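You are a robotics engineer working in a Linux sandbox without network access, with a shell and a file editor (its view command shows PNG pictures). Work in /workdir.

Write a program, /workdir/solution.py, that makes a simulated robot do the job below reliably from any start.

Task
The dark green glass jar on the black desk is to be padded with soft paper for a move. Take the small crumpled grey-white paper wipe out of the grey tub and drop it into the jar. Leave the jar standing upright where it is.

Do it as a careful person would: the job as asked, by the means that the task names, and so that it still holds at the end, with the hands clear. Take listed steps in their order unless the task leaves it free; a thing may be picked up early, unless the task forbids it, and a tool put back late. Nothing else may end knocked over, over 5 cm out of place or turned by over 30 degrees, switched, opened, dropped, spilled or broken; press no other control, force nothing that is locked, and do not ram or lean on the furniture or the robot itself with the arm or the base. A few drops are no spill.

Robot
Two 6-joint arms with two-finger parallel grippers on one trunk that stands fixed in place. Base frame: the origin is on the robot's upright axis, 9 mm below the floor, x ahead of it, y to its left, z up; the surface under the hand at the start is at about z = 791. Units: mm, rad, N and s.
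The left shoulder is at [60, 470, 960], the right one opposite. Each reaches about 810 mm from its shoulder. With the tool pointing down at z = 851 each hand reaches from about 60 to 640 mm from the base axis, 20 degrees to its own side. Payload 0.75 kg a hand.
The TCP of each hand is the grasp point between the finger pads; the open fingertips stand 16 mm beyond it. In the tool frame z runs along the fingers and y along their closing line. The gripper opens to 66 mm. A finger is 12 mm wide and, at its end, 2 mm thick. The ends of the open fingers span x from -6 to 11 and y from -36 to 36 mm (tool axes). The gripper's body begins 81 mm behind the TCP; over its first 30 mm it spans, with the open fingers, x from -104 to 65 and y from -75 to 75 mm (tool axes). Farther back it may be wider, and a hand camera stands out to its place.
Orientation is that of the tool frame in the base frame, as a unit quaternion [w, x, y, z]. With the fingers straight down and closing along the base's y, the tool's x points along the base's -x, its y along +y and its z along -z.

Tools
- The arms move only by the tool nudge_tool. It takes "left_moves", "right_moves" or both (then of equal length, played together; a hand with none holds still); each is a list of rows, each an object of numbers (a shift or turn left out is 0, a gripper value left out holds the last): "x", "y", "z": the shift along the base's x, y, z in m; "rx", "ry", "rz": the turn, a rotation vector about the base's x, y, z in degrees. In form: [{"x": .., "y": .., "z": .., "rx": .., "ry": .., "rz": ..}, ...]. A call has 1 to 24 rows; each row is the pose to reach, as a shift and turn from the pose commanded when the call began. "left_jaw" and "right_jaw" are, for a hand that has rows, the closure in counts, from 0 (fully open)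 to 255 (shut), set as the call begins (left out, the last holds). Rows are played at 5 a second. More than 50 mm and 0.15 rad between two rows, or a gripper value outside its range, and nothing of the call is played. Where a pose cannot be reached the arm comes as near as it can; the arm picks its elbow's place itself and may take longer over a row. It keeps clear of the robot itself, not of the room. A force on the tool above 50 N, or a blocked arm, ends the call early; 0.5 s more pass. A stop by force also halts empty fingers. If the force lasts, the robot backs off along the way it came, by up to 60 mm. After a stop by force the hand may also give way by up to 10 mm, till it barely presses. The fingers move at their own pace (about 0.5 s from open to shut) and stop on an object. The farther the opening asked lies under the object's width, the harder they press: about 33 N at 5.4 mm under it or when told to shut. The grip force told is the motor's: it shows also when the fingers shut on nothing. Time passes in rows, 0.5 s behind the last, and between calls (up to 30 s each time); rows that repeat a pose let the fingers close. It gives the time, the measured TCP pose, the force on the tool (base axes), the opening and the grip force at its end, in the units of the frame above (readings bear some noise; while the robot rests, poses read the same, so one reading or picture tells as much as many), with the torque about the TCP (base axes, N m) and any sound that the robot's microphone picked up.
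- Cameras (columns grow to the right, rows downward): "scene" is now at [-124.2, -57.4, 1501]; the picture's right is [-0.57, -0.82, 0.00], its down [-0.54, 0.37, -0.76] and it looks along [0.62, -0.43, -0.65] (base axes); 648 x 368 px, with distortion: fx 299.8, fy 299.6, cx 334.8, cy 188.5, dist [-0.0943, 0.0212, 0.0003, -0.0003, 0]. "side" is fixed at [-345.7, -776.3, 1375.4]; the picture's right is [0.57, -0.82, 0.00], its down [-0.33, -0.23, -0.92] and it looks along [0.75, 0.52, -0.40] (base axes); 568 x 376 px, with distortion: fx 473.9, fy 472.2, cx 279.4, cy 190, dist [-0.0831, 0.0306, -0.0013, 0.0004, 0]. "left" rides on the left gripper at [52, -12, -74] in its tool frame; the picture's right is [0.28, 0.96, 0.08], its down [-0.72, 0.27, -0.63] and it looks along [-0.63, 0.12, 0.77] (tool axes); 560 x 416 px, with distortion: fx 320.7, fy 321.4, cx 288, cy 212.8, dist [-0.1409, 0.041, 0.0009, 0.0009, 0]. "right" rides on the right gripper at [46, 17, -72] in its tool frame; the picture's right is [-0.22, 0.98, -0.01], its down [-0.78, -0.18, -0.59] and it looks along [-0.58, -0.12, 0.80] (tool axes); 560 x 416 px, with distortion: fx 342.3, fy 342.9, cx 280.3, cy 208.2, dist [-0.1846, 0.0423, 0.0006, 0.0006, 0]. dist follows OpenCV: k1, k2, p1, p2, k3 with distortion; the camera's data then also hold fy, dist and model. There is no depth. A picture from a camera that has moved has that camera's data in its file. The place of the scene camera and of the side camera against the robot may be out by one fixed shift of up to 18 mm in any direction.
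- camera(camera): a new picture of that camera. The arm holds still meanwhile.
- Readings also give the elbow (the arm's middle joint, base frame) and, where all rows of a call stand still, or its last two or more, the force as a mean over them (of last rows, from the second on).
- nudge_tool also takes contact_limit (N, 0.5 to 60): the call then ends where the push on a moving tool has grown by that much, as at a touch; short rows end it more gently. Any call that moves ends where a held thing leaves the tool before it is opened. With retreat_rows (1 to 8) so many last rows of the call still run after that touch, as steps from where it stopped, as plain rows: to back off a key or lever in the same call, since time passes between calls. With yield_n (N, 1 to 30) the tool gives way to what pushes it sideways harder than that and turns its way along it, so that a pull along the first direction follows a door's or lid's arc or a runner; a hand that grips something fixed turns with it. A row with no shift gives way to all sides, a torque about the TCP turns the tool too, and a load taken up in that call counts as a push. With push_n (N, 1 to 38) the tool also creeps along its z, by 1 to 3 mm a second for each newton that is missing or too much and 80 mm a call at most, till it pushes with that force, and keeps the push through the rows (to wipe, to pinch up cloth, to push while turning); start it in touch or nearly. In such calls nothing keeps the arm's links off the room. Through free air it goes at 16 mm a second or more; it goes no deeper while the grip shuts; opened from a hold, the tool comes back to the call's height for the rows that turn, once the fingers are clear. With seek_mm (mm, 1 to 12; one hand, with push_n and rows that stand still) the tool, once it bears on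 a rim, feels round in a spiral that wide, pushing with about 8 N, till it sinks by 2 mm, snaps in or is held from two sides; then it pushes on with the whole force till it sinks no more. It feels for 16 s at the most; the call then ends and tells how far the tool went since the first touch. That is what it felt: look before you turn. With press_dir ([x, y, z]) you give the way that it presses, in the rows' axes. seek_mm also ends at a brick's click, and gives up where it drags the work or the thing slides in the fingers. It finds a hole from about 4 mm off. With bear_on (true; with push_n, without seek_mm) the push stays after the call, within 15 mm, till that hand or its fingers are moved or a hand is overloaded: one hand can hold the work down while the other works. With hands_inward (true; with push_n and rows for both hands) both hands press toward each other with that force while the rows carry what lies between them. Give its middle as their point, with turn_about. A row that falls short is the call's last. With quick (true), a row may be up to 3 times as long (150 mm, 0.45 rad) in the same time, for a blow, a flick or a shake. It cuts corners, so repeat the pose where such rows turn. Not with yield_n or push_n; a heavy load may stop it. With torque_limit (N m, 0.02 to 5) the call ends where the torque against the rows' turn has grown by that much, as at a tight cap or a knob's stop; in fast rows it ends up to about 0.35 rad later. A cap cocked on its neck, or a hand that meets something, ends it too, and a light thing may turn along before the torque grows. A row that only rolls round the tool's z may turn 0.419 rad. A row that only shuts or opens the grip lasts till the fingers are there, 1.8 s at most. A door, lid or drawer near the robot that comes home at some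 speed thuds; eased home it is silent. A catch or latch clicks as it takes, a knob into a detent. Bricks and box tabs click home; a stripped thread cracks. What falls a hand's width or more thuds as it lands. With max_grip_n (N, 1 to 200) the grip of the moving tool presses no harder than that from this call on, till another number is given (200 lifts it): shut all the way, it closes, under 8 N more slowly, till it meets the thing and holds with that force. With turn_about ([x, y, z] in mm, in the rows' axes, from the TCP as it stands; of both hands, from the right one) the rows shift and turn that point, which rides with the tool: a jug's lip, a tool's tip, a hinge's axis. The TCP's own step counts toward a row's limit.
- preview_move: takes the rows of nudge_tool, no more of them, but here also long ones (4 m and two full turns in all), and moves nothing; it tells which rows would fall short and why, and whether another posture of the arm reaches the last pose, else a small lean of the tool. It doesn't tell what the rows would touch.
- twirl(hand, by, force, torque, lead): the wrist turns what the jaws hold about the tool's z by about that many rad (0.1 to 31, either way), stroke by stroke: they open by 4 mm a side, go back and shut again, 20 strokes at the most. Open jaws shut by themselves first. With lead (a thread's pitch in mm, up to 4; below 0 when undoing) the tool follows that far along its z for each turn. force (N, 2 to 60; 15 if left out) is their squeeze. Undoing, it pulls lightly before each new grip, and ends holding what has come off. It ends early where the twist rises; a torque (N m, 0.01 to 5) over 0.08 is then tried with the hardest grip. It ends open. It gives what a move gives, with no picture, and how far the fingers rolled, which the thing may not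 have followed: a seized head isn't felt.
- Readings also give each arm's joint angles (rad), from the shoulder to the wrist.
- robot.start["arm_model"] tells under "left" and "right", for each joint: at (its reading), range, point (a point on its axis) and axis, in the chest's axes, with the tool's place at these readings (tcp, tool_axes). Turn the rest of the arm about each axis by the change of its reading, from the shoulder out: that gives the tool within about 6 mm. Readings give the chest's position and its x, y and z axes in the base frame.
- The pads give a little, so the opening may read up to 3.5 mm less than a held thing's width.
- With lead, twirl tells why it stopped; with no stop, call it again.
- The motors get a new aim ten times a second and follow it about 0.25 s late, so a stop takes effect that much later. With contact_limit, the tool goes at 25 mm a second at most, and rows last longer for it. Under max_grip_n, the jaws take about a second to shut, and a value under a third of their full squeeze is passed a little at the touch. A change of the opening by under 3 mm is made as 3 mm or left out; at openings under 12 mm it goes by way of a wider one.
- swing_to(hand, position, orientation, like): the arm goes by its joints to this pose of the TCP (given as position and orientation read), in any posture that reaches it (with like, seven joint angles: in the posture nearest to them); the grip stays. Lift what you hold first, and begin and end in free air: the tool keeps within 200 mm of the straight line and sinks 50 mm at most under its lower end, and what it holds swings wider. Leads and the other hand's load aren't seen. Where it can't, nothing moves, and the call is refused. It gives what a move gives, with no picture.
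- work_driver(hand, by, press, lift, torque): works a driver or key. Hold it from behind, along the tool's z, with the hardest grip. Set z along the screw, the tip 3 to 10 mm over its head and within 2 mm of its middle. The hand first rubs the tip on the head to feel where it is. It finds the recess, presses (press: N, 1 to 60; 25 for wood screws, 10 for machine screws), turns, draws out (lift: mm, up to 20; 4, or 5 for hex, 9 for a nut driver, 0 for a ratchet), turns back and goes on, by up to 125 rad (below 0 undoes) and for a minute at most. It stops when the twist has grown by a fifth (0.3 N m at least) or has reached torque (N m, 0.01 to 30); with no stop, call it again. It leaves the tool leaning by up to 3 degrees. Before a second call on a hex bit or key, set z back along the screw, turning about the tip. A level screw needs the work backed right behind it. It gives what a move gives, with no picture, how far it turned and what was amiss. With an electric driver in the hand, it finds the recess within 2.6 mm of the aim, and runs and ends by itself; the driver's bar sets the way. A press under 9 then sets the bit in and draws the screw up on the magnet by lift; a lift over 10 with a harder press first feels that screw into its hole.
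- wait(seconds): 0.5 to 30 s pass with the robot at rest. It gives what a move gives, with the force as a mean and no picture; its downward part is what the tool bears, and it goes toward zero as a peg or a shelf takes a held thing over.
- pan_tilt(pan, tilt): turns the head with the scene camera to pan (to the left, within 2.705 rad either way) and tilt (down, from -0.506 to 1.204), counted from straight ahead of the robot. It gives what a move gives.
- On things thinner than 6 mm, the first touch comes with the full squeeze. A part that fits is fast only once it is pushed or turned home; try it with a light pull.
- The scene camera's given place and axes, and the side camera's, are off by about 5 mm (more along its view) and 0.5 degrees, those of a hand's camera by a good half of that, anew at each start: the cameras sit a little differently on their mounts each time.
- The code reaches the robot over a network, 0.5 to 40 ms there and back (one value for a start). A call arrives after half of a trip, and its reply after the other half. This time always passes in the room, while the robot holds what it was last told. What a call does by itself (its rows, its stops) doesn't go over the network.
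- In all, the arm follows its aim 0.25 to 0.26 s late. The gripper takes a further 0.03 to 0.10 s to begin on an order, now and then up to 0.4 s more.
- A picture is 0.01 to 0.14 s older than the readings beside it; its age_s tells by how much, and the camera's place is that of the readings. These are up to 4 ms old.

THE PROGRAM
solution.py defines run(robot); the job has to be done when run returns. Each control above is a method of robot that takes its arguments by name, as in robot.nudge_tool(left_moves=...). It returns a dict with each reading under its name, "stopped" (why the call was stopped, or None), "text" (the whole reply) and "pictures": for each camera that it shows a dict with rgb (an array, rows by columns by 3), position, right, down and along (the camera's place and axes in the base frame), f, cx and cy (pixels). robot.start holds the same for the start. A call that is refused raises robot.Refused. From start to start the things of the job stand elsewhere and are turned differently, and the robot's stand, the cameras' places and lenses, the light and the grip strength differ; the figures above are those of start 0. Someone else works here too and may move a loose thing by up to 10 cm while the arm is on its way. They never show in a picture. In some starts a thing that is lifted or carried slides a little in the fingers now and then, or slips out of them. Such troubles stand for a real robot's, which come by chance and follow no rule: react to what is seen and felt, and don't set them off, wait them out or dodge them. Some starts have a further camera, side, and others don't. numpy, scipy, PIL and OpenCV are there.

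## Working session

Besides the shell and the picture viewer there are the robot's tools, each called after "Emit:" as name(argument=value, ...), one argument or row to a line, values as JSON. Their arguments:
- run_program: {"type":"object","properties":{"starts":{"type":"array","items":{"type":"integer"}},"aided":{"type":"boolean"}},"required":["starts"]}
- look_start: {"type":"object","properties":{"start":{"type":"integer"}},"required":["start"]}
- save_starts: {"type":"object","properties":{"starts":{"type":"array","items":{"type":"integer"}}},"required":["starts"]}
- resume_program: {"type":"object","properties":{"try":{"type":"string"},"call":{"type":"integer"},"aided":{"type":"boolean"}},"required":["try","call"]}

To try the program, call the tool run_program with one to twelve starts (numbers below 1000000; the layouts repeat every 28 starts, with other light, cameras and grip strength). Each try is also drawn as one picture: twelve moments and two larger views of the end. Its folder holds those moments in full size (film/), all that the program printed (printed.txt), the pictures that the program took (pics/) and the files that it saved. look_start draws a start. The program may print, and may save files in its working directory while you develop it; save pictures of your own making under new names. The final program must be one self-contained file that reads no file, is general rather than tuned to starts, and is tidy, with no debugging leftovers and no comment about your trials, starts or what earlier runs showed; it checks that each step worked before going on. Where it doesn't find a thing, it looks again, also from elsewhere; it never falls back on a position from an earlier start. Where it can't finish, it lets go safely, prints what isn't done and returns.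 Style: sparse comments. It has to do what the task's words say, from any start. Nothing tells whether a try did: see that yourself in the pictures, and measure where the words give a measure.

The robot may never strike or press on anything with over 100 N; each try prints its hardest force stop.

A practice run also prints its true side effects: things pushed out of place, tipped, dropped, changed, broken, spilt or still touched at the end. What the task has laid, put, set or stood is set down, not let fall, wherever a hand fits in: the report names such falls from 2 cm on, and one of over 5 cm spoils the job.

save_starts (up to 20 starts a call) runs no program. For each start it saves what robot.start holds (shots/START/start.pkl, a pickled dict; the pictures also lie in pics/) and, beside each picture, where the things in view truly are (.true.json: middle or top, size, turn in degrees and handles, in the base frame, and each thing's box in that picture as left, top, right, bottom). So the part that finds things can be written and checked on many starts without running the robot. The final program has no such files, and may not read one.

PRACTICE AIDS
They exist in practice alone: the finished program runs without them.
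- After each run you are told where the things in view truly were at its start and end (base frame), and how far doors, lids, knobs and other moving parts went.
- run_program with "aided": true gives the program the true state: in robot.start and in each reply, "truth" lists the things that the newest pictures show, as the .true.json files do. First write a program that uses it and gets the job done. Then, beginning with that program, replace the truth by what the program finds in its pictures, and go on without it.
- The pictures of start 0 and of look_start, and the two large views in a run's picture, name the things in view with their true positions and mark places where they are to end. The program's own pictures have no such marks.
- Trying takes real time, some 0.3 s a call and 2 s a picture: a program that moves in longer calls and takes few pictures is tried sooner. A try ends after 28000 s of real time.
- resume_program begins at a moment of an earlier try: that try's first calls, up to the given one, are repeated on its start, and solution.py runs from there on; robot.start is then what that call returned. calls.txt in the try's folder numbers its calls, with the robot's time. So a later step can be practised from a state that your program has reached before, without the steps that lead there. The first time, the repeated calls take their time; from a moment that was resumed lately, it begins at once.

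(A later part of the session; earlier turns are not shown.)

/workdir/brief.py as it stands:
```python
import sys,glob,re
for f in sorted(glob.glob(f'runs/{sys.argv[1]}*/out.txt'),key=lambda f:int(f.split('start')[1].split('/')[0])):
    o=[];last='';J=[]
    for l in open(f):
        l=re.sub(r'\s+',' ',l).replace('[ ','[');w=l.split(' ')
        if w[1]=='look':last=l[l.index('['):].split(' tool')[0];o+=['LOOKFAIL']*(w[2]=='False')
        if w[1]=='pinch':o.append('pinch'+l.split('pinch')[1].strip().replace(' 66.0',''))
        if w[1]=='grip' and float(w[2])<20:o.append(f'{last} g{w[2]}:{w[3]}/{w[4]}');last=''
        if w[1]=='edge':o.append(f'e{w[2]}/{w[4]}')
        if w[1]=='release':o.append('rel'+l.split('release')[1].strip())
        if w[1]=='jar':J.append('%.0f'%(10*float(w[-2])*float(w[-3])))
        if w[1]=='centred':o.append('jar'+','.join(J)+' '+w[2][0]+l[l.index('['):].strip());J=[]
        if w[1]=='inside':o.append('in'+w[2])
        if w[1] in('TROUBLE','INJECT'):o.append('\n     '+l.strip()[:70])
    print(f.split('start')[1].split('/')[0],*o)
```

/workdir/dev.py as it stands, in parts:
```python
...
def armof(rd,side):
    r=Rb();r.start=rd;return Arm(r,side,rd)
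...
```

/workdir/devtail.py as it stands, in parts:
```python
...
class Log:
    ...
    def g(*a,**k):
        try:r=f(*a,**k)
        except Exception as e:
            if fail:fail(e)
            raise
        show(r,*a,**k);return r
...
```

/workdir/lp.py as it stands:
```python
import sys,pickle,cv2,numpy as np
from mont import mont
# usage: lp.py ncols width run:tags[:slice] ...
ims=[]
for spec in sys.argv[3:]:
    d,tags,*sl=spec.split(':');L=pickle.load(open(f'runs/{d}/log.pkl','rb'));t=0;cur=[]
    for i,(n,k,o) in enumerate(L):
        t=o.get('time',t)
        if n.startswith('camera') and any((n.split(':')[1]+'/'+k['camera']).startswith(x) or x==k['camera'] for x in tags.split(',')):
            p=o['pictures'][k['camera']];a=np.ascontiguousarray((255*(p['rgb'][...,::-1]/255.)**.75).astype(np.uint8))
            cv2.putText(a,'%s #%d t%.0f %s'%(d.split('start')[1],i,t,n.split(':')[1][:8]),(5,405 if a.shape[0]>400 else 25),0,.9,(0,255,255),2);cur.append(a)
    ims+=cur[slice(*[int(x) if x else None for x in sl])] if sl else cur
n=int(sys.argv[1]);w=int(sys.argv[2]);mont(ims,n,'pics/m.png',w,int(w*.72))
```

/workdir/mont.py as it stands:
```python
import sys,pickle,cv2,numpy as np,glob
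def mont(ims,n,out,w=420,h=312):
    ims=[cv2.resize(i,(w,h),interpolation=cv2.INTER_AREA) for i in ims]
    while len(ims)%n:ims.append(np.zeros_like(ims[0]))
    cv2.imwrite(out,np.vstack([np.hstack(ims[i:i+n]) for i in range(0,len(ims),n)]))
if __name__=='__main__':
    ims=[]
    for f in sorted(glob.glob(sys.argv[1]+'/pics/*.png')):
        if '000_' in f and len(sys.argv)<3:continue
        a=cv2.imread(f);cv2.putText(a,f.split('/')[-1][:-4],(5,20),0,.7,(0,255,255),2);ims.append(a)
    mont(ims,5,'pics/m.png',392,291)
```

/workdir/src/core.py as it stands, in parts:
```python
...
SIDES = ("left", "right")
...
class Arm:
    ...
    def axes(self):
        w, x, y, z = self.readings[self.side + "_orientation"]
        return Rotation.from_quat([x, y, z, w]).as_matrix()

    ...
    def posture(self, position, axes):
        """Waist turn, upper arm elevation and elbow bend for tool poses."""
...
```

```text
truly, at the start (base frame, mm): crumpled wipe middle [435.0, 340.0, 701.0]; pen jar middle [450.0, 759.0, 744.0], turned 79.0 degrees; coiled data cable middle [415.0, 528.0, 690.0]; grey parts tub middle [441.0, 311.0, 727.0], turned -46.0 degrees; set list middle [214.0, 562.0, 689.0], its own corners [[55.0, 529.0, 688.0], [201.0, 400.0, 690.0], [373.0, 594.0, 689.0], [228.0, 723.0, 689.0]], 100% lying open; synthesizer power switch middle [197.0, 791.0, 866.0], turned to -0.0 degrees (shut 0.0, open 50.0); synthesizer high b key middle [93.0, 688.0, 784.0], turned to -0.0 degrees (shut 0.0, open 4.0); computer mouse middle [591.0, 106.0, 705.0], turned 10.0 degrees; synthesizer high a sharp key middle [114.0, 724.0, 793.0], turned to -0.0 degrees (shut 0.0, open 4.0); book middle [527.0, -105.0, 661.0], turned 46.0 degrees; synthesizer volume knob middle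 [151.0, 783.0, 829.0], turned to 0.0 degrees (shut 0.0, open 270.0); drinking glass middle [350.0, 762.0, 749.0], turned -42.0 degrees; synthesizer tempo knob middle [181.0, 823.0, 869.0], turned to 0.0 degrees (shut 0.0, open 270.0); synthesizer high a key middle [78.0, 704.0, 784.0], turned to -0.0 degrees (shut 0.0, open 4.0); synthesizer high g sharp key middle [98.0, 740.0, 793.0], turned to -0.0 degrees (shut 0.0, open 4.0); book middle [521.0, -107.0, 629.0], turned 43.0 degrees
truly, at the end (base frame, mm): crumpled wipe middle [459.0, 759.0, 711.0]; pen jar middle [450.0, 759.0, 744.0], turned 79.0 degrees; drinking glass middle [350.0, 762.0, 749.0], turned -42.0 degrees; synthesizer power switch middle [197.0, 791.0, 866.0], turned to -0.0 degrees (shut 0.0, open 50.0); synthesizer volume knob middle [151.0, 783.0, 829.0], turned to 0.0 degrees (shut 0.0, open 270.0); coiled data cable middle [415.0, 528.0, 690.0]; synthesizer high a sharp key middle [114.0, 724.0, 793.0], turned to -0.0 degrees (shut 0.0, open 4.0); set list middle [214.0, 562.0, 689.0], its own corners [[55.0, 529.0, 688.0], [201.0, 400.0, 690.0], [373.0, 594.0, 689.0], [228.0, 723.0, 689.0]], 100% lying open; synthesizer spread knob middle [150.0, 854.0, 869.0], turned to 270.0 degrees (shut 0.0, open 270.0); synthesizer high g sharp key middle [98.0, 740.0, 793.0], turned to -0.0 degrees (shut 0.0, open 4.0); synthesizer high b key middle [93.0, 688.0, 784.0], turned to -0.0 degrees (shut 0.0, open 4.0); synthesizer release knob middle [110.0, 824.0, 829.0], turned to 0.0 degrees (shut 0.0, open 270.0); synthesizer high a key middle [78.0, 704.0, 784.0], turned to -0.0 degrees (shut 0.0, open 4.0); synthesizer high f sharp key middle [83.0, 755.0, 793.0], turned to -0.0 degrees (shut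 0.0, open 4.0); synthesizer high g key middle [62.0, 720.0, 784.0], turned to -0.0 degrees (shut 0.0, open 4.0); synthesizer sustain knob middle [120.0, 885.0, 869.0], turned to 135.0 degrees (shut 0.0, open 270.0)
truly, parts that move: synthesizer power switch turns from 0 (shut) to 50 (open) degrees: -0 at the start, -0 to -0 on the way, -0 at the end; synthesizer high b key turns from 0 (shut) to 4 (open) degrees: -0 at the start, -0 to -0 on the way, -0 at the end; synthesizer high a sharp key turns from 0 (shut) to 4 (open) degrees: -0 at the start, -0 to -0 on the way, -0 at the end; synthesizer volume knob turns from 0 (shut) to 270 (open) degrees: 0 at the start, 0 to 0 on the way, 0 at the end; synthesizer tempo knob turns from 0 (shut) to 270 (open) degrees: 0 at the start, 0 to 0 on the way, 0 at the end; synthesizer high a key turns from 0 (shut) to 4 (open) degrees: -0 at the start, -0 to -0 on the way, -0 at the end; synthesizer high g sharp key turns from 0 (shut) to 4 (open) degrees: -0 at the start, -0 to -0 on the way, -0 at the end; synthesizer spread knob turns from 0 (shut) to 270 (open) degrees: 270 at the start, 270 to 270 on the way, 270 at the end
The wipe is in the jar.

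start 103: the program ran to its end; ended at 115 s after 85 calls; force stops 0; side effects: none; picture: runs/018_start103/film.png
truly, at the start (base frame, mm): crumpled wipe middle [360.0, -192.0, 725.0]; pen jar middle [567.0, 155.0, 767.0], turned -164.0 degrees; synthesizer high b key middle [398.0, 320.0, 809.0], turned to -0.0 degrees (shut 0.0, open 4.0); synthesizer high a sharp key middle [441.0, 328.0, 818.0], turned to -0.0 degrees (shut 0.0, open 4.0); synthesizer high a key middle [400.0, 343.0, 809.0], turned to -0.0 degrees (shut 0.0, open 4.0); synthesizer power switch middle [551.0, 310.0, 894.0], turned to -0.0 degrees (shut 0.0, open 50.0); synthesizer high g sharp key middle [442.0, 351.0, 818.0], turned to -0.0 degrees (shut 0.0, open 4.0); synthesizer high g key middle [402.0, 366.0, 809.0], turned to -0.0 degrees (shut 0.0, open 4.0); set list middle [383.0, 137.0, 709.0], its own corners [[248.0, 239.0, 708.0], [248.0, 36.0, 710.0], [519.0, 36.0, 709.0], [519.0, 239.0, 709.0]], 100% lying open; synthesizer volume knob middle [513.0, 341.0, 856.0], turned to 0.0 degrees (shut 0.0, open 270.0); synthesizer high f sharp key middle [444.0, 374.0, 818.0], turned to -0.0 degrees (shut 0.0, open 4.0); synthesizer high f key middle [403.0, 389.0, 809.0], turned to -0.0 degrees (shut 0.0, open 4.0); synthesizer tempo knob middle [565.0, 345.0, 897.0], turned to 0.0 degrees (shut 0.0, open 270.0); grey parts tub middle [343.0, -214.0, 757.0], turned -94.0 degrees; orange patch cable source plug middle [592.0, 340.0, 1062.0], turned -94.0 degrees; synthesizer high e key middle [405.0, 412.0, 809.0], turned to -0.0 degrees (shut 0.0, open 4.0)
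truly, at the end (base frame, mm): crumpled wipe middle [568.0, 157.0, 732.0]; pen jar middle [567.0, 155.0, 767.0], turned -164.0 degrees; synthesizer high a sharp key middle [441.0, 328.0, 818.0], turned to -0.0 degrees (shut 0.0, open 4.0); synthesizer high b key middle [398.0, 320.0, 809.0], turned to -0.0 degrees (shut 0.0, open 4.0); synthesizer volume knob middle [513.0, 341.0, 856.0], turned to 0.0 degrees (shut 0.0, open 270.0); synthesizer high a key middle [400.0, 343.0, 809.0], turned to -0.0 degrees (shut 0.0, open 4.0); synthesizer high g sharp key middle [442.0, 351.0, 818.0], turned to -0.0 degrees (shut 0.0, open 4.0); synthesizer tempo knob middle [565.0, 345.0, 897.0], turned to 0.0 degrees (shut 0.0, open 270.0); set list middle [383.0, 137.0, 709.0], its own corners [[248.0, 239.0, 708.0], [248.0, 36.0, 710.0], [519.0, 36.0, 709.0], [519.0, 239.0, 709.0]], 100% lying open; synthesizer high g key middle [402.0, 366.0, 809.0], turned to -0.0 degrees (shut 0.0, open 4.0); synthesizer high f sharp key middle [444.0, 374.0, 818.0], turned to -0.0 degrees (shut 0.0, open 4.0); synthesizer high f key middle [403.0, 389.0, 809.0], turned to -0.0 degrees (shut 0.0, open 4.0); synthesizer release knob middle [517.0, 401.0, 856.0], turned to 0.0 degrees (shut 0.0, open 270.0); synthesizer spread knob middle [568.0, 390.0, 897.0], turned to 270.0 degrees (shut 0.0, open 270.0); orange patch cable source plug middle [592.0, 340.0, 1062.0], turned -94.0 degrees; modular synth power switch middle [645.0, 281.0, 1059.0], turned to -0.0 degrees (shut 0.0, open 50.0)
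truly, parts that move: synthesizer high b key turns from 0 (shut) to 4 (open) degrees: -0 at the start, -0 to -0 on the way, -0 at the end; synthesizer high a sharp key turns from 0 (shut) to 4 (open) degrees: -0 at the start, -0 to -0 on the way, -0 at the end; synthesizer high a key turns from 0 (shut) to 4 (open) degrees: -0 at the start, -0 to -0 on the way, -0 at the end; synthesizer power switch turns from 0 (shut) to 50 (open) degrees: -0 at the start, -0 to -0 on the way, -0 at the end; synthesizer high g sharp key turns from 0 (shut) to 4 (open) degrees: -0 at the start, -0 to -0 on the way, -0 at the end; synthesizer high g key turns from 0 (shut) to 4 (open) degrees: -0 at the start, -0 to -0 on the way, -0 at the end; synthesizer volume knob turns from 0 (shut) to 270 (open) degrees: 0 at the start, 0 to 0 on the way, 0 at the end; synthesizer high f sharp key turns from 0 (shut) to 4 (open) degrees: -0 at the start, -0 to -0 on the way, -0 at the end
14 TROUBLE OutOfReach('the left hand cannot get at the wipe')
66 attempt False
90 MOVED grey parts tub [343.0, -215.0, 757.0] [340.0, -212.0, 757.0]
The wipe is in the jar.

start 106: the program ran to its end; ended at 53 s after 43 calls; force stops 0; side effects: none; picture: runs/018_start106/film.png
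truly, at the start (base frame, mm): crumpled wipe middle [357.0, -68.0, 725.0]; pen jar middle [565.0, 96.0, 767.0], turned -178.0 degrees; grey parts tub middle [343.0, -90.0, 757.0], turned -88.0 degrees; set list middle [355.0, 255.0, 710.0], its own corners [[211.0, 342.0, 709.0], [232.0, 141.0, 711.0], [499.0, 169.0, 709.0], [479.0, 369.0, 709.0]], 100% lying open; note block middle [489.0, -287.0, 747.0], turned -85.0 degrees; coiled data cable middle [486.0, 89.0, 711.0]; synthesizer high b key middle [351.0, 437.0, 808.0], turned to -0.0 degrees (shut 0.0, open 4.0); computer mouse middle [386.0, -353.0, 726.0], turned -48.0 degrees; synthesizer high a sharp key middle [392.0, 450.0, 818.0], turned to -0.0 degrees (shut 0.0, open 4.0); synthesizer high a key middle [350.0, 460.0, 808.0], turned to -0.0 degrees (shut 0.0, open 4.0); synthesizer volume knob middle [462.0, 469.0, 855.0], turned to 0.0 degrees (shut 0.0, open 270.0); synthesizer high g sharp key middle [391.0, 472.0, 818.0], turned to -0.0 degrees (shut 0.0, open 4.0); synthesizer tempo knob middle [512.0, 479.0, 896.0], turned to 0.0 degrees (shut 0.0, open 270.0); drinking glass middle [597.0, 280.0, 769.0], turned -38.0 degrees; synthesizer high g key middle [350.0, 482.0, 808.0], turned to -0.0 degrees (shut 0.0, open 4.0); synthesizer high f sharp key middle [390.0, 495.0, 818.0], turned to -0.0 degrees (shut 0.0, open 4.0)
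truly, at the end (base frame, mm): crumpled wipe middle [563.0, 106.0, 728.0]; pen jar middle [565.0, 96.0, 767.0], turned -178.0 degrees; coiled data cable middle [486.0, 89.0, 711.0]; memory stick middle [504.0, -42.0, 713.0], turned 18.0 degrees; grey parts tub middle [343.0, -90.0, 757.0], turned -88.0 degrees; set list middle [355.0, 255.0, 710.0], its own corners [[211.0, 342.0, 709.0], [232.0, 141.0, 711.0], [499.0, 169.0, 709.0], [479.0, 369.0, 709.0]], 100% lying open; drinking glass middle [597.0, 280.0, 769.0], turned -38.0 degrees; synthesizer high b key middle [351.0, 437.0, 808.0], turned to -0.0 degrees (shut 0.0, open 4.0); synthesizer high a sharp key middle [392.0, 450.0, 818.0], turned to -0.0 degrees (shut 0.0, open 4.0); synthesizer volume knob middle [462.0, 469.0, 855.0], turned to 0.0 degrees (shut 0.0, open 270.0); synthesizer high a key middle [350.0, 460.0, 808.0], turned to -0.0 degrees (shut 0.0, open 4.0); synthesizer high g sharp key middle [391.0, 472.0, 818.0], turned to -0.0 degrees (shut 0.0, open 4.0); laptop enter button middle [447.0, -628.0, 761.0], slid to -0.0 (shut 0.0, open 3.0); arm lamp light switch middle [404.0, -692.0, 751.0], turned to -0.0 degrees (shut 0.0, open 50.0); synthesizer high g key middle [350.0, 482.0, 808.0], turned to -0.0 degrees (shut 0.0, open 4.0); note block middle [489.0, -287.0, 747.0], turned -85.0 degrees
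truly, parts that move: synthesizer high b key turns from 0 (shut) to 4 (open) degrees: -0 at the start, -0 to -0 on the way, -0 at the end; synthesizer high a sharp key turns from 0 (shut) to 4 (open) degrees: -0 at the start, -0 to -0 on the way, -0 at the end; synthesizer high a key turns from 0 (shut) to 4 (open) degrees: -0 at the start, -0 to -0 on the way, -0 at the end; synthesizer volume knob turns from 0 (shut) to 270 (open) degrees: 0 at the start, 0 to 0 on the way, 0 at the end; synthesizer high g sharp key turns from 0 (shut) to 4 (open) degrees: -0 at the start, -0 to -0 on the way, -0 at the end; synthesizer tempo knob turns from 0 (shut) to 270 (open) degrees: 0 at the start, 0 to 0 on the way, 0 at the end; synthesizer high g key turns from 0 (shut) to 4 (open) degrees: -0 at the start, -0 to -0 on the way, -0 at the end; synthesizer high f sharp key turns from 0 (shut) to 4 (open) degrees: -0 at the start, -0 to -0 on the way, -0 at the end
The wipe is in the jar.

start 108: the program ran to its end; ended at 166 s after 132 calls; force stops 0; side effects: scrap on the floor; picture: runs/018_start108/film.png
truly, at the start (base frame, mm): crumpled wipe middle [413.0, -85.0, 787.0]; pen jar middle [693.0, 193.0, 835.0], turned -175.0 degrees; grey parts tub middle [391.0, -111.0, 817.0], turned -97.0 degrees; set list middle [451.0, 263.0, 773.0], its own corners [[311.0, 379.0, 772.0], [300.0, 161.0, 774.0], [591.0, 147.0, 772.0], [601.0, 365.0, 772.0]], 100% lying open; synthesizer high b key middle [476.0, 457.0, 880.0], turned to -0.0 degrees (shut 0.0, open 4.0); computer mouse middle [310.0, -368.0, 792.0], turned -93.0 degrees; synthesizer high a key middle [479.0, 482.0, 880.0], turned to -0.0 degrees (shut 0.0, open 4.0); synthesizer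 high a sharp key middle [522.0, 464.0, 890.0], turned to -0.0 degrees (shut 0.0, open 4.0); synthesizer high g key middle [482.0, 506.0, 880.0], turned to -0.0 degrees (shut 0.0, open 4.0); synthesizer high g sharp key middle [525.0, 489.0, 890.0], turned to -0.0 degrees (shut 0.0, open 4.0); synthesizer power switch middle [638.0, 439.0, 971.0], turned to -0.0 degrees (shut 0.0, open 50.0); coiled data cable middle [613.0, 108.0, 774.0]; synthesizer volume knob middle [599.0, 474.0, 930.0], turned to 0.0 degrees (shut 0.0, open 270.0); synthesizer high f key middle [485.0, 531.0, 880.0], turned to -0.0 degrees (shut 0.0, open 4.0); synthesizer high f sharp key middle [527.0, 513.0, 890.0], turned to -0.0 degrees (shut 0.0, open 4.0)
truly, at the end (base frame, mm): crumpled wipe middle [581.0, 374.0, 15.0]; pen jar middle [693.0, 193.0, 835.0], turned -175.0 degrees; synthesizer power switch middle [638.0, 439.0, 971.0], turned to -0.0 degrees (shut 0.0, open 50.0); coiled data cable middle [613.0, 108.0, 774.0]; set list middle [451.0, 263.0, 773.0], its own corners [[311.0, 379.0, 772.0], [300.0, 161.0, 774.0], [591.0, 147.0, 772.0], [601.0, 365.0, 772.0]], 100% lying open; synthesizer volume knob middle [599.0, 474.0, 930.0], turned to 0.0 degrees (shut 0.0, open 270.0); drinking glass middle [752.0, 295.0, 838.0], turned -96.0 degrees; synthesizer high a sharp key middle [522.0, 464.0, 890.0], turned to -0.0 degrees (shut 0.0, open 4.0); synthesizer tempo knob middle [655.0, 476.0, 974.0], turned to 0.0 degrees (shut 0.0, open 270.0); synthesizer high b key middle [476.0, 457.0, 880.0], turned to -0.0 degrees (shut 0.0, open 4.0); modular synth power switch middle [738.0, 403.0, 1147.0], turned to -0.0 degrees (shut 0.0, open 50.0); synthesizer high g sharp key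 middle [525.0, 489.0, 890.0], turned to -0.0 degrees (shut 0.0, open 4.0); travel flask middle [296.0, -865.0, 1146.0], turned -97.0 degrees; synthesizer high a key middle [479.0, 482.0, 880.0], turned to -0.0 degrees (shut 0.0, open 4.0); orange patch cable source plug middle [684.0, 469.0, 1151.0], turned -97.0 degrees; synthesizer high f sharp key middle [527.0, 513.0, 890.0], turned to -0.0 degrees (shut 0.0, open 4.0)
truly, parts that move: synthesizer high b key turns from 0 (shut) to 4 (open) degrees: -0 at the start, -0 to -0 on the way, -0 at the end; synthesizer high a key turns from 0 (shut) to 4 (open) degrees: -0 at the start, -0 to -0 on the way, -0 at the end; synthesizer high a sharp key turns from 0 (shut) to 4 (open) degrees: -0 at the start, -0 to -0 on the way, -0 at the end; synthesizer high g key turns from 0 (shut) to 4 (open) degrees: -0 at the start, -0 to -0 on the way, -0 at the end; synthesizer high g sharp key turns from 0 (shut) to 4 (open) degrees: -0 at the start, -0 to -0 on the way, -0 at the end; synthesizer power switch turns from 0 (shut) to 50 (open) degrees: -0 at the start, -0 to -0 on the way, -0 at the end; synthesizer volume knob turns from 0 (shut) to 270 (open) degrees: 0 at the start, 0 to 0 on the way, 0 at the end; synthesizer high f key turns from 0 (shut) to 4 (open) degrees: -0 at the start, -0 to -0 on the way, -0 at the end
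56 TROUBLE Trouble('the wipe is not seen in the jar')
97 TROUBLE Lost('the wipe is not in sight')
125 TROUBLE Lost('the wipe is not in sight')
166 TROUBLE Lost('the wipe is not in sight')
Not done: the wipe has not been put into the jar (the wipe is not in sight).

start 109: the program ran to its end; ended at 61 s after 52 calls; force stops 0; side effects: none; picture: runs/018_start109/film.png
truly, at the start (base frame, mm): crumpled wipe middle [381.0, -143.0, 719.0]; pen jar middle [606.0, 2.0, 763.0], turned 180.0 degrees; grey parts tub middle [361.0, -166.0, 746.0], turned -97.0 degrees; set list middle [416.0, 179.0, 706.0], its own corners [[287.0, 286.0, 706.0], [277.0, 85.0, 708.0], [545.0, 73.0, 706.0], [554.0, 274.0, 706.0]], 100% lying open; synthesizer high b key middle [439.0, 359.0, 805.0], turned to -0.0 degrees (shut 0.0, open 4.0); synthesizer high a key middle [441.0, 381.0, 805.0], turned to -0.0 degrees (shut 0.0, open 4.0); synthesizer high a sharp key middle [481.0, 365.0, 814.0], turned to -0.0 degrees (shut 0.0, open 4.0); synthesizer power switch middle [589.0, 342.0, 889.0], turned to -0.0 degrees (shut 0.0, open 50.0); synthesizer high g key middle [444.0, 404.0, 805.0], turned to -0.0 degrees (shut 0.0, open 4.0); synthesizer high g sharp key middle [483.0, 388.0, 814.0], turned to -0.0 degrees (shut 0.0, open 4.0); computer mouse middle [372.0, -377.0, 724.0], turned -131.0 degrees; synthesizer volume knob middle [552.0, 375.0, 852.0], turned to 0.0 degrees (shut 0.0, open 270.0); orange patch cable source plug middle [631.0, 370.0, 1055.0], turned -97.0 degrees; coiled data cable middle [519.0, -4.0, 708.0]; synthesizer high f sharp key middle [486.0, 411.0, 814.0], turned to -0.0 degrees (shut 0.0, open 4.0); synthesizer high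 f key middle [446.0, 427.0, 805.0], turned to -0.0 degrees (shut 0.0, open 4.0)
truly, at the end (base frame, mm): crumpled wipe middle [600.0, 11.0, 731.0]; pen jar middle [606.0, 2.0, 763.0], turned 180.0 degrees; coiled data cable middle [519.0, -4.0, 708.0]; travel flask middle [276.0, -861.0, 1050.0], turned -97.0 degrees; set list middle [416.0, 179.0, 706.0], its own corners [[287.0, 286.0, 706.0], [277.0, 85.0, 708.0], [545.0, 73.0, 706.0], [554.0, 274.0, 706.0]], 100% lying open; drinking glass middle [666.0, 155.0, 766.0], turned -122.0 degrees; grey parts tub middle [361.0, -164.0, 746.0], turned -97.0 degrees; arm lamp arm middle [356.0, -704.0, 1383.0], turned to 0.0 degrees (shut 0.0, open 60.0); synthesizer high b key middle [439.0, 359.0, 805.0], turned to -0.0 degrees (shut 0.0, open 4.0); synthesizer high a sharp key middle [481.0, 365.0, 814.0], turned to -0.0 degrees (shut 0.0, open 4.0); synthesizer volume knob middle [552.0, 375.0, 852.0], turned to 0.0 degrees (shut 0.0, open 270.0); synthesizer tempo knob middle [604.0, 376.0, 892.0], turned to 0.0 degrees (shut 0.0, open 270.0); synthesizer high a key middle [441.0, 381.0, 805.0], turned to -0.0 degrees (shut 0.0, open 4.0); synthesizer high g sharp key middle [483.0, 388.0, 814.0], turned to -0.0 degrees (shut 0.0, open 4.0); small carton left flap middle [355.0, -965.0, 1229.0], turned to 31.9 degrees (shut 0.0, open 120.0); arm lamp light switch middle [323.0, -761.0, 747.0], turned to -0.0 degrees (shut 0.0, open 50.0)
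truly, parts that move: synthesizer high b key turns from 0 (shut) to 4 (open) degrees: -0 at the start, -0 to -0 on the way, -0 at the end; synthesizer high a key turns from 0 (shut) to 4 (open) degrees: -0 at the start, -0 to -0 on the way, -0 at the end; synthesizer high a sharp key turns from 0 (shut) to 4 (open) degrees: -0 at the start, -0 to -0 on the way, -0 at the end; synthesizer power switch turns from 0 (shut) to 50 (open) degrees: -0 at the start, -0 to -0 on the way, -0 at the end; synthesizer high g key turns from 0 (shut) to 4 (open) degrees: -0 at the start, -0 to -0 on the way, -0 at the end; synthesizer high g sharp key turns from 0 (shut) to 4 (open) degrees: -0 at the start, -0 to -0 on the way, -0 at the end; synthesizer volume knob turns from 0 (shut) to 270 (open) degrees: 0 at the start, 0 to 0 on the way, 0 at the end; synthesizer high f sharp key turns from 0 (shut) to 4 (open) degrees: -0 at the start, -0 to -0 on the way, -0 at the end
The wipe is in the jar.

start 110: the program ran to its end; ended at 54 s after 43 calls; force stops 0; side effects: none; picture: runs/018_start110/film.png
truly, at the start (base frame, mm): crumpled wipe middle [379.0, -137.0, 784.0]; pen jar middle [640.0, 170.0, 831.0], turned 103.0 degrees; grey parts tub middle [359.0, -167.0, 815.0], turned -90.0 degrees; set list middle [373.0, 211.0, 770.0], its own corners [[220.0, 309.0, 769.0], [237.0, 92.0, 771.0], [526.0, 114.0, 769.0], [509.0, 330.0, 769.0]], 100% lying open; synthesizer high b key middle [374.0, 407.0, 876.0], turned to -0.0 degrees (shut 0.0, open 4.0); coiled data cable middle [508.0, 28.0, 771.0]; synthesizer high a sharp key middle [419.0, 419.0, 886.0], turned to -0.0 degrees (shut 0.0, open 4.0); synthesizer high a key middle [374.0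, 431.0, 876.0], turned to -0.0 degrees (shut 0.0, open 4.0); computer mouse middle [330.0, -384.0, 788.0], turned -99.0 degrees; synthesizer high g sharp key middle [418.0, 444.0, 886.0], turned to -0.0 degrees (shut 0.0, open 4.0); synthesizer high g key middle [374.0, 456.0, 876.0], turned to -0.0 degrees (shut 0.0, open 4.0); synthesizer volume knob middle [494.0, 438.0, 927.0], turned to 0.0 degrees (shut 0.0, open 270.0); synthesizer high f sharp key middle [418.0, 469.0, 886.0], turned to -0.0 degrees (shut 0.0, open 4.0); synthesizer high f key middle [374.0, 481.0, 876.0], turned to -0.0 degrees (shut 0.0, open 4.0)
truly, at the end (base frame, mm): crumpled wipe middle [630.0, 166.0, 789.0]; pen jar middle [640.0, 170.0, 831.0], turned 103.0 degrees; drinking glass middle [675.0, 263.0, 837.0], turned -85.0 degrees; set list middle [373.0, 211.0, 770.0], its own corners [[220.0, 309.0, 769.0], [237.0, 92.0, 771.0], [526.0, 114.0, 769.0], [509.0, 330.0, 769.0]], 100% lying open; synthesizer volume knob middle [494.0, 438.0, 927.0], turned to 0.0 degrees (shut 0.0, open 270.0); synthesizer tempo knob middle [549.0, 447.0, 971.0], turned to 0.0 degrees (shut 0.0, open 270.0); coiled data cable middle [508.0, 28.0, 771.0]; synthesizer high a sharp key middle [419.0, 419.0, 886.0], turned to -0.0 degrees (shut 0.0, open 4.0); modular synth power switch middle [640.0, 385.0, 1144.0], turned to -0.0 degrees (shut 0.0, open 50.0); synthesizer high b key middle [374.0, 407.0, 876.0], turned to -0.0 degrees (shut 0.0, open 4.0); synthesizer high g sharp key middle [418.0, 444.0, 886.0], turned to -0.0 degrees (shut 0.0, open 4.0); orange patch cable source plug middle [579.0, 444.0, 1147.0], turned -90.0 degrees; synthesizer high a key middle [374.0, 431.0, 876.0], turned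 to -0.0 degrees (shut 0.0, open 4.0); synthesizer spread knob middle [549.0, 496.0, 971.0], turned to 270.0 degrees (shut 0.0, open 270.0); modular synth pan knob middle [724.0, 371.0, 1139.0], turned to 135.0 degrees (shut 0.0, open 270.0); synthesizer high f sharp key middle [418.0, 469.0, 886.0], turned to -0.0 degrees (shut 0.0, open 4.0)
truly, parts that move: synthesizer high b key turns from 0 (shut) to 4 (open) degrees: -0 at the start, -0 to -0 on the way, -0 at the end; synthesizer high a sharp key turns from 0 (shut) to 4 (open) degrees: -0 at the start, -0 to -0 on the way, -0 at the end; synthesizer high a key turns from 0 (shut) to 4 (open) degrees: -0 at the start, -0 to -0 on the way, -0 at the end; synthesizer high g sharp key turns from 0 (shut) to 4 (open) degrees: -0 at the start, -0 to -0 on the way, -0 at the end; synthesizer high g key turns from 0 (shut) to 4 (open) degrees: -0 at the start, -0 to -0 on the way, -0 at the end; synthesizer volume knob turns from 0 (shut) to 270 (open) degrees: 0 at the start, 0 to 0 on the way, 0 at the end; synthesizer high f sharp key turns from 0 (shut) to 4 (open) degrees: -0 at the start, -0 to -0 on the way, -0 at the end; synthesizer high f key turns from 0 (shut) to 4 (open) degrees: -0 at the start, -0 to -0 on the way, -0 at the end
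The wipe is in the jar.
```

```bash
cd /workdir && python brief.py 018; sed -n '/pinch/,/TROUBLE/p' runs/018_start108/out.txt | head -60 | cut -c1-150
```

```text
86 pinch[-60. 33. 0.] clr 22 [1.3 -4.7 -4.9] m1.0 g11.0:12.2/3.6 e15.0/0.36 rel[4. 36. 180.] clr 51 e15.0/0.50 jar5,3,2,2 T[9. 2. 31.] in1.00
88 pinch[-21. 30. 0.] clr 23 [-1.1 -3.4 -9.8] m1.8 g11.0:11.4/3.4 e21.0/0.62 rel[43. 36. 180.] clr 89 e21.0/0.62 jar5,5,5,5,4 T[-1. 4. 17.] in1.00
91 pinch[-58. 10. 0.] clr 42 [-3.8 5.5 -0.3] m1.1 g11.0:10.6/2.0 e17.0/0.60 rel[2. 36. 180.] clr 42 e16.5/0.65 jar8,4,4,1 T[-1. 3. 23.] in1.00
97 pinch[-26. 25. -0.] clr 37 [-4.2 -6.6 -5.3] m2.7 g11.0:14.5/0.8 e13.0/0.65 rel[39. 36. 180.] clr 63 e12.0/0.65 jar7,7,5,2,3,5 T[-1. -3. 6.] in1.00
99 pinch[-41. 25. 0.] clr 24 [-0.2 0.7 0.1] m0.6 g11.0:14.4/2.0 e14.0/0.38 rel[1. 57. 180.] clr 40 e14.0/0.52 jar8,2,1,1 T[7. 1. 24.] in0.79
100 pinch[-11. 45. -0.] clr 23 [-3. 9.2 0.1] m1.5 g11.0:10.9/0.6  g5.0:5.3/0.1 
     28 TROUBLE Slipped('the wipe is not in the fingers') pinch[-43. 33. 0.] clr 27 pinch[-42. 35. 0.] clr 16 [-3.3 9.4 -1.4] m0.8 g11.0:9.2/0.8 e11.5/0.55 rel[5. 51. 180.] clr 61  g5.0:5.3/1.0 e20.5/0.22 jar5,4,3,3 T[5. 3. 6.] in1.00
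101 pinch[-18. 10. 0.] clr 36 [-1.3 2.4 0.3] m1.9 g11.0:14.6/1.4 e23.0/0.46 rel[17. 36. -168.] clr 13 e11.0/0.53 jar7,5,3,0 T[12. 3. 12.] in1.00
103 pinch[-126. 5. 0.] clr -100 
     14 TROUBLE OutOfReach('the left hand cannot get at the wipe') pinch[42. 10. -0.] clr 57 [-0.7 0.6 -7.2] m1.6 g11.0:12.2/3.2 e14.5/0.56 pinch[48. 10. 0.] clr 31 pinch[-79. 40. 0.] clr 11 [-1.2 -1.6 -0.5] m1.9 g11.0:12.2/3.3 e14.0/0.51 rel[20. 36. 180.] clr 36 e19.0/0.65 jar6,5,5,3 T[-2. 1. 27.] in1.00
106 pinch[-61. 12. -0.] clr 56 [2.3 2.7 -1.2] m3.3 g11.0:11.8/1.9 e22.5/0.51 rel[3. 36. 180.] clr 43 e25.0/0.53 jar6,5,4,6 T[-4. -2. 24.] in0.92
108 pinch[-57. 20. -0.] clr 44 [3.4 9.9 3.2] m1.3 g11.0:11.1/1.3 e7.0/0.40 rel[-7. 42. 180.] clr 31 e8.5/0.33  g5.0:5.2/1.7 jar4,4,3,3,3 T[10. -6. 24.] in0.04 in0.11 
     56 TROUBLE Trouble('the wipe is not seen in the jar') LOOKFAIL LOOKFAIL LOOKFAIL LOOKFAIL LOOKFAIL LOOKFAIL rel[-7. 42. 180.] clr 31 e2.0/0.00 jar2,4,4,7 T[-112. 181. -882.] in0.01 in0.02 
     97 TROUBLE Lost('the wipe is not in sight') LOOKFAIL LOOKFAIL LOOKFAIL LOOKFAIL LOOKFAIL LOOKFAIL 
     125 TROUBLE Lost('the wipe is not in sight') LOOKFAIL LOOKFAIL LOOKFAIL LOOKFAIL LOOKFAIL LOOKFAIL LOOKFAIL rel[-7. 42. 180.] clr 32 e3.5/0.02 jar2,5,5,6,5 T[-112. 181. -882.] in0.01 in0.02 
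     166 TROUBLE Lost('the wipe is not in sight')
109 pinch[-73. 38. 0.] clr 13 [-2.9 -4.5 5. ] m1.5 g11.0:14.5/1.3 e20.0/0.54 rel[-10. 54. 180.] clr 34 e8.5/0.59 jar5,2,0,0 F[9. -6. 19.] rel[-18. 48. 180.] clr 37 e8.0/0.63 jar5,3,1,0 T[4. -4. 21.] in0.68
110 pinch[-62. 30. 0.] clr 27 [-8.8 3.4 -3.5] m1.4 g11.0:11.0/1.0 e10.0/0.59 rel[-31. 36. -168.] clr 34  g5.0:4.6/1.8 e24.0/0.52 jar5,3,5,5 T[1. 5. 14.] in0.79
16 pinch [-57.  20.  -0.] 66.0 clr 44
21   mv l [401.8 -51.8 906.1] err [ 1.3  0.4 -1.4] F25 g 66.0 0.0 
21 look True 4 [7.5 6.7 1.2] m1.4 tool [  9.5  -0.8 120.4]
23   mv l [404.7 -56.2 830.5] err [-0.3  0.1 -1.6] F6 g 66.0 0.0 
23 look True 5 [ 5.5 10.9  0.6] m1.5 tool [-6.5  2.  46.7]
25   mv l [416.7 -71.4 805. ] err [-0.8  2.1 -4.4] F28 g 66.0 0.0 
25   mv l [416.7 -71.4 805. ] err [ 0.9 -0.1 -0.9] F28 g 66.0 0.1 
25 look True 6 [3.4 9.9 3.2] m1.3 tool [ 2.7 -3.  13.8]
26   mv l [414.6 -72.5 807.6] err [-4.4  3.  -7.1] F6 g 66.0 0.0 
27   mv l [414.6 -72.5 807.6] err [ 3.8 -3.5  5.2] F30 g 66.0 0.1 
28   mv l [414.6 -72.5 807.6] err [-3.4  5.1 -7.2] F33 g 65.9 0.0 
29   mv l [414.6 -72.5 807.6] err [ 2.9 -5.6  6.4] F31 g 66.0 0.1 
31 grip 11.0 11.1 1.3
32   mv l [417.5 -77.9 830.5] err [-3.7  6.  -5.7] F9 g 11.1 1.0 
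34   mv l [407.2 -61.5 903.9] err [ 3.3 -3.5  6.4] F8 g 11.1 1.1 
35   mv l [383.1 -23.2 953. ] err [ 0.6 -1.5  9. ] F30 g 11.1 1.1 
35 edge 7.0 q 0.40
35 release [ -7.  42. 180.] clr 31
40   mv l [592.4 233.  980.4] err [ 1.5 -1.6  7.5] F14 g 11.0 1.3 
42   mv l [671.5 159.4 980.4] err [ 3.1 -0.4 -4.9] F30 g 11.0 1.5 
42 jar [-3.2  1.  -4.3] 0.97 0.44
42 edge 8.5 q 0.33
46 grip 5.0 5.2 1.7
46   mv l [644.2 199.6 960.9] err [-2.9  3.8 -9.5] F22 g 5.2 1.7 
46 jar [-4.2  5.2 -1.6] 0.72 0.54
47   mv l [663.3 201.2 944. ] err [ 6.4 -0.1 10.2] F27 g 5.2 1.8 
47 jar [-0.9  5.1 -3.7] 0.71 0.43
48   mv l [681.3 199.5 926.5] err [-0.8  5.   1.3] F24 g 5.2 2.3 
48 jar [-1.2  5.5 -1. ] 0.55 0.57
49   mv l [681.  199.8 929.3] err [2.3 0.4 0.7] F28 g 5.2 2.2 
49 jar [-1.5  5.4 -1.3] 0.72 0.42
49 centred True [10. -6. 24.]
51 grip 48.0 47.9 0.1
52 grip 66.0 65.9 0.0
52 inside 0.04
54   mv l [673.4 201.4 960. ] err [ -2.8   1.6 -12.2] F27 g 65.9 0.1 
54 inside 0.11
56   mv l [ 554.3  216.3 1000. ] err [ 2.1 -1.1  8.9] F20 g 65.9 0.0 
56 TROUBLE Trouble('the wipe is not seen in the jar')
```

```bash
cd /workdir && python lp.py 4 400 018_start108:pick,look_for,centre,sees:2:14
```

```text
(no output)
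```

View /workdir/pics/m.png

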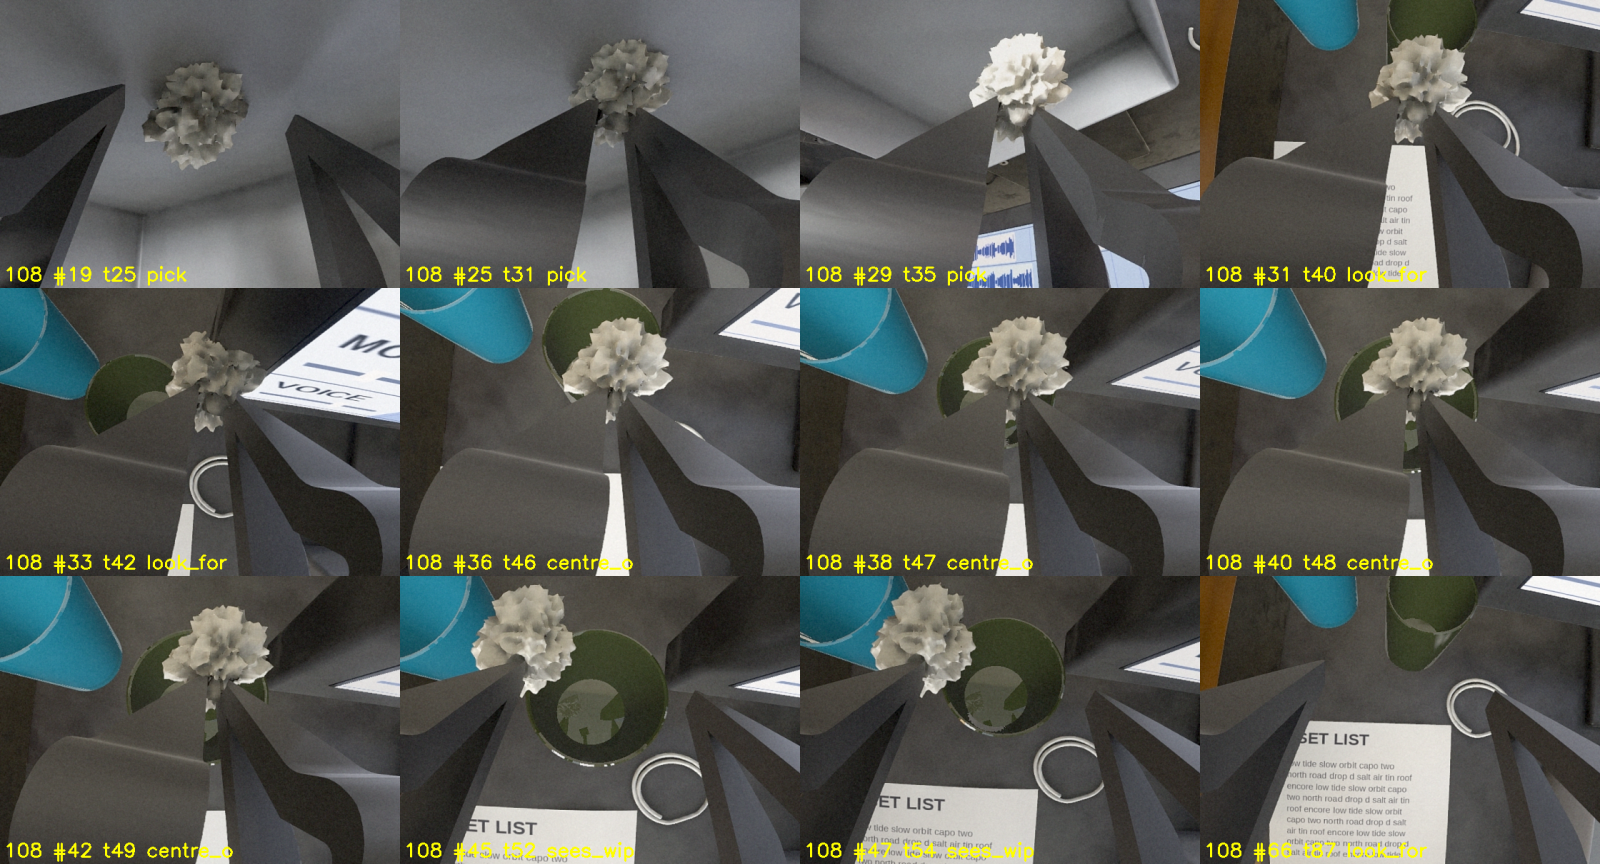

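```bash
cd /workdir && cat > an6.py <<'EOF'
exec(open('dev.py').read())
def trace(run):
    L=pickle.load(open(f'runs/{run}/log.pkl','rb'));rd=dict(L[0][2]);A={s:armof(rd,s) for s in SIDES}
    cmd={s:[A[s].position,A[s].axes] for s in SIDES};out=[]
    for i,(n,k,o) in enumerate(L[1:],1):
        if not n.startswith('nudge'):continue
        s='left' if 'left_moves' in k else 'right';a=A[s];p0=a.position;q0=a.posture(p0,a.axes);j0=np.array(rd[s+'_joint angles'])
        rd.update({x:y for x,y in o.items() if x!='pictures'});r=k[s+'_moves'][-1];g=lambda *z:np.array([r.get(x,0) for x in z])
        c0=a.posture(*cmd[s])
        if o['stopped']:cmd[s]=[a.position,a.axes]
        else:cmd[s]=[cmd[s][0]+1000*g(*'xyz'),Rotation.from_rotvec(g('rx','ry','rz'),degrees=True).as_matrix()@cmd[s][1]]
        q=a.posture(a.position,a.axes);c=a.posture(*cmd[s])
        out.append(dict(i=i,tag=n.split(':')[1],s=s,n=len(k[s+'_moves']),dc=c-c0,dq=q-q0,lag=c-q,dp=a.position-p0,sh=1000*g(*'xyz'),stop=o['stopped'],dj=np.array(rd[s+'_joint angles'])-j0,
          rot=Rotation.from_matrix(a.axes.T@cmd[s][1]).as_rotvec(),F=np.array(rd[s+'_contact_force']),pos=a.position,off=cmd[s][0]-a.position))
    return out
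if __name__=='__main__':
  for run in sys.argv[2:]:
    print(run)
    for x in trace(run):
        if x['tag'].startswith(tuple(sys.argv[1].split(','))):print(x['i'],x['tag'][:5],x['n'],'cmd',x['sh'].round(),'got',x['dp'].round(),'dc',(1000*x['dc']).round(),'dq',(1000*x['dq']).round(),'lag',(1000*x['lag']).round(),'rot',(1000*x['rot']).round(),'STOP'*bool(x['stop']))
EOF
python an6.py pick 018_start108 018_start97 | sed 's/\.//g; s/  */ /g'; sed -n '/pinch/,/edge/p' runs/018_start97/out.txt | cut -c1-130
```

```text
018_start108
13 pick 3 cmd [82 2 -7] got [79 -0 -7] dc [124 -20 17] dq [117 -27 3] lag [ -1 -12 -27] rot [ -9 -15 -0] 
15 pick 7 cmd [ -0 -4 -81] got [ 1 -5 -76] dc [ -2 -90 103] dq [ -1 -81 109] lag [ -2 -21 -33] rot [-10 3 1] 
17 pick 4 cmd [ 13 -14 -24] got [ 12 -13 -28] dc [ 5 -130 -173] dq [ 5 -127 -152] lag [ -2 -25 -55] rot [-12 -1 2] 
18 pick 1 cmd [-0 -3 4] got [ 2 -2 4] dc [ -3 -7 -29] dq [ -0 -11 -34] lag [ -5 -21 -49] rot [-10 -2 1] 
20 pick 1 cmd [-6 -0 16] got [-7 2 -4] dc [-9 37 19] dq [-8 -3 0] lag [ -6 19 -30] rot [-13 -33 0] 
21 pick 2 cmd [ 9 -4 -9] got [ 8 -6 12] dc [ 9 -59 -89] dq [ 6 -13 -61] lag [ -2 -27 -58] rot [-13 -4 4] 
22 pick 1 cmd [-8 4 10] got [ -7 9 -12] dc [-8 63 90] dq [-2 14 61] lag [ -8 22 -30] rot [-13 -39 7] 
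23 pick 2 cmd [ 5 -7 -8] got [ 6 -11 14] dc [ 1 -68 -105] dq [ -1 -20 -79] lag [ -6 -25 -57] rot [-13 -5 7] 
24 pick 4 cmd [0 0 0] got [ 0 0 -4] dc [0 0 0] dq [ 0 -7 -2] lag [ -6 -19 -55] rot [-13 -7 0] 
26 pick 2 cmd [-1 2 42] got [-4 6 14] dc [ -0 53 -39] dq [ 0 7 -46] lag [ -7 27 -48] rot [-13 -55 2] 
27 pick 6 cmd [-7 12 85] got [-3 7 86] dc [ 1 99 -93] dq [ 2 92 -106] lag [ -8 34 -35] rot [-13 -55 2] 
28 pick 4 cmd [-28 43 42] got [-27 40 52] dc [ 0 307 425] dq [ -0 308 400] lag [ -7 34 -11] rot [-14 -44 1] 
018_start97
12 pick 4 cmd [ 68 15 -28] got [ 67 13 -25] dc [ 77 -20 113] dq [ 74 -22 96] lag [ -3 -6 -11] rot [-3 -6 2] 
14 pick 6 cmd [ 4 -7 -75] got [ 6 -7 -78] dc [ -8 -109 52] dq [ -7 -115 49] lag [-4 0 -9] rot [-2 -2 1] 
16 pick 2 cmd [ 6 -6 -14] got [ 5 -7 -12] dc [ -5 -55 -61] dq [ -6 -48 -53] lag [ -4 -7 -17] rot [-4 1 -3] 
17 pick 1 cmd [ 2 4 -0] got [ 1 0 -0] dc [ 9 -1 -1] dq [ 1 -3 -5] lag [ 4 -5 -12] rot [-5 1 -7] 
18 pick 1 cmd [-1 3 -1] got [ 1 1 -0] dc [ 5 8 20] dq [2 1 4] lag [7 2 3] rot [ -5 7 -14] 
20 pick 4 cmd [0 0 0] got [ 1 6 -1] dc [2 1 7] dq [ 9 4 11] lag [0 0 0] rot [0 0 0] STOP
22 pick 2 cmd [ 0 -0 42] got [-1 2 23] dc [ 0 53 -42] dq [ 2 10 -68] lag [-2 43 26] rot [ -1 -33 4] 
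23 pick 6 cmd [-15 8 84] got [-10 4 81] dc [ 0 143 -15] dq [ -1 118 -51] lag [-1 67 62] rot [ -0 -37 8] 
24 pick 4 cmd [-46 22 54] got [-42 19 65] dc [ -0 244 246] dq [ -3 256 246] lag [ 3 56 62] rot [ 2 -17 9] 
13 pinch [-26.  25.  -0.] 66.0 clr 37
18   mv l [631.5 196.2 914.9] err [ 1.1  1.8 -5.1] F8 g 66.0 0.0 
18 look True 4 [  4.3 -10.   -7.3] m1.9 tool [ 23.3  -5.2 107.3]
20   mv l [639.4 192.4 839.3] err [-1.3 -1.6 -7.2] F8 g 66.0 0.0 
20 look True 5 [ 0.3 -8.1 -7.6] m1.6 tool [ 2.  -0.9 31.9]
21 MOVED crumpled wipe [648.0, 193.0, 810.0] [653.0, 190.0, 810.0]
21 MOVED grey parts tub [651.0, 157.0, 842.0] [656.0, 154.0, 842.0]
21   mv l [644.6 186.7 820.1] err [-1.4 -2.5  0.4] F27 g 66.0 0.1 
21   mv l [644.6 186.7 820.1] err [-0.7 -2.5  0.3] F29 g 66.0 0.0 
22   mv l [644.6 186.7 820.1] err [ 0.4 -1.8  0.1] F23 g 65.7 0.0 
22 look True 6 [-4.2 -6.6 -5.3] m2.7 tool [ 1.4  1.2 16.5]
24 MOVED grey parts tub [657.0, 154.0, 842.0] [648.0, 137.0, 842.0]
24 STOP pick stopped in row 3 (left hand): the held thing left the tool; the commanded pose is now the 
24 grip 11.0 14.5 0.8
26   mv l [646.1 190.7 839. ] err [-0.6  1.5  2.9] F9 g 10.6 3.3 
28   mv l [630.7 199.3 920.2] err [ 4.6 -2.9  2.8] F3 g 14.2 1.2 
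29   mv l [590.2 217.9 977.5] err [ 3.  -2.8 10.2] F28 g 11.2 2.5 
29 edge 13.0 q 0.65
```

```bash
cd /workdir && python lp.py 5 330 018_start100:pick:1:3 018_start100:pick:5:8 018_start100:look_for,centre:0:5 018_start110:pick,look_for,centre:2:12
```

```text
(no output)
```

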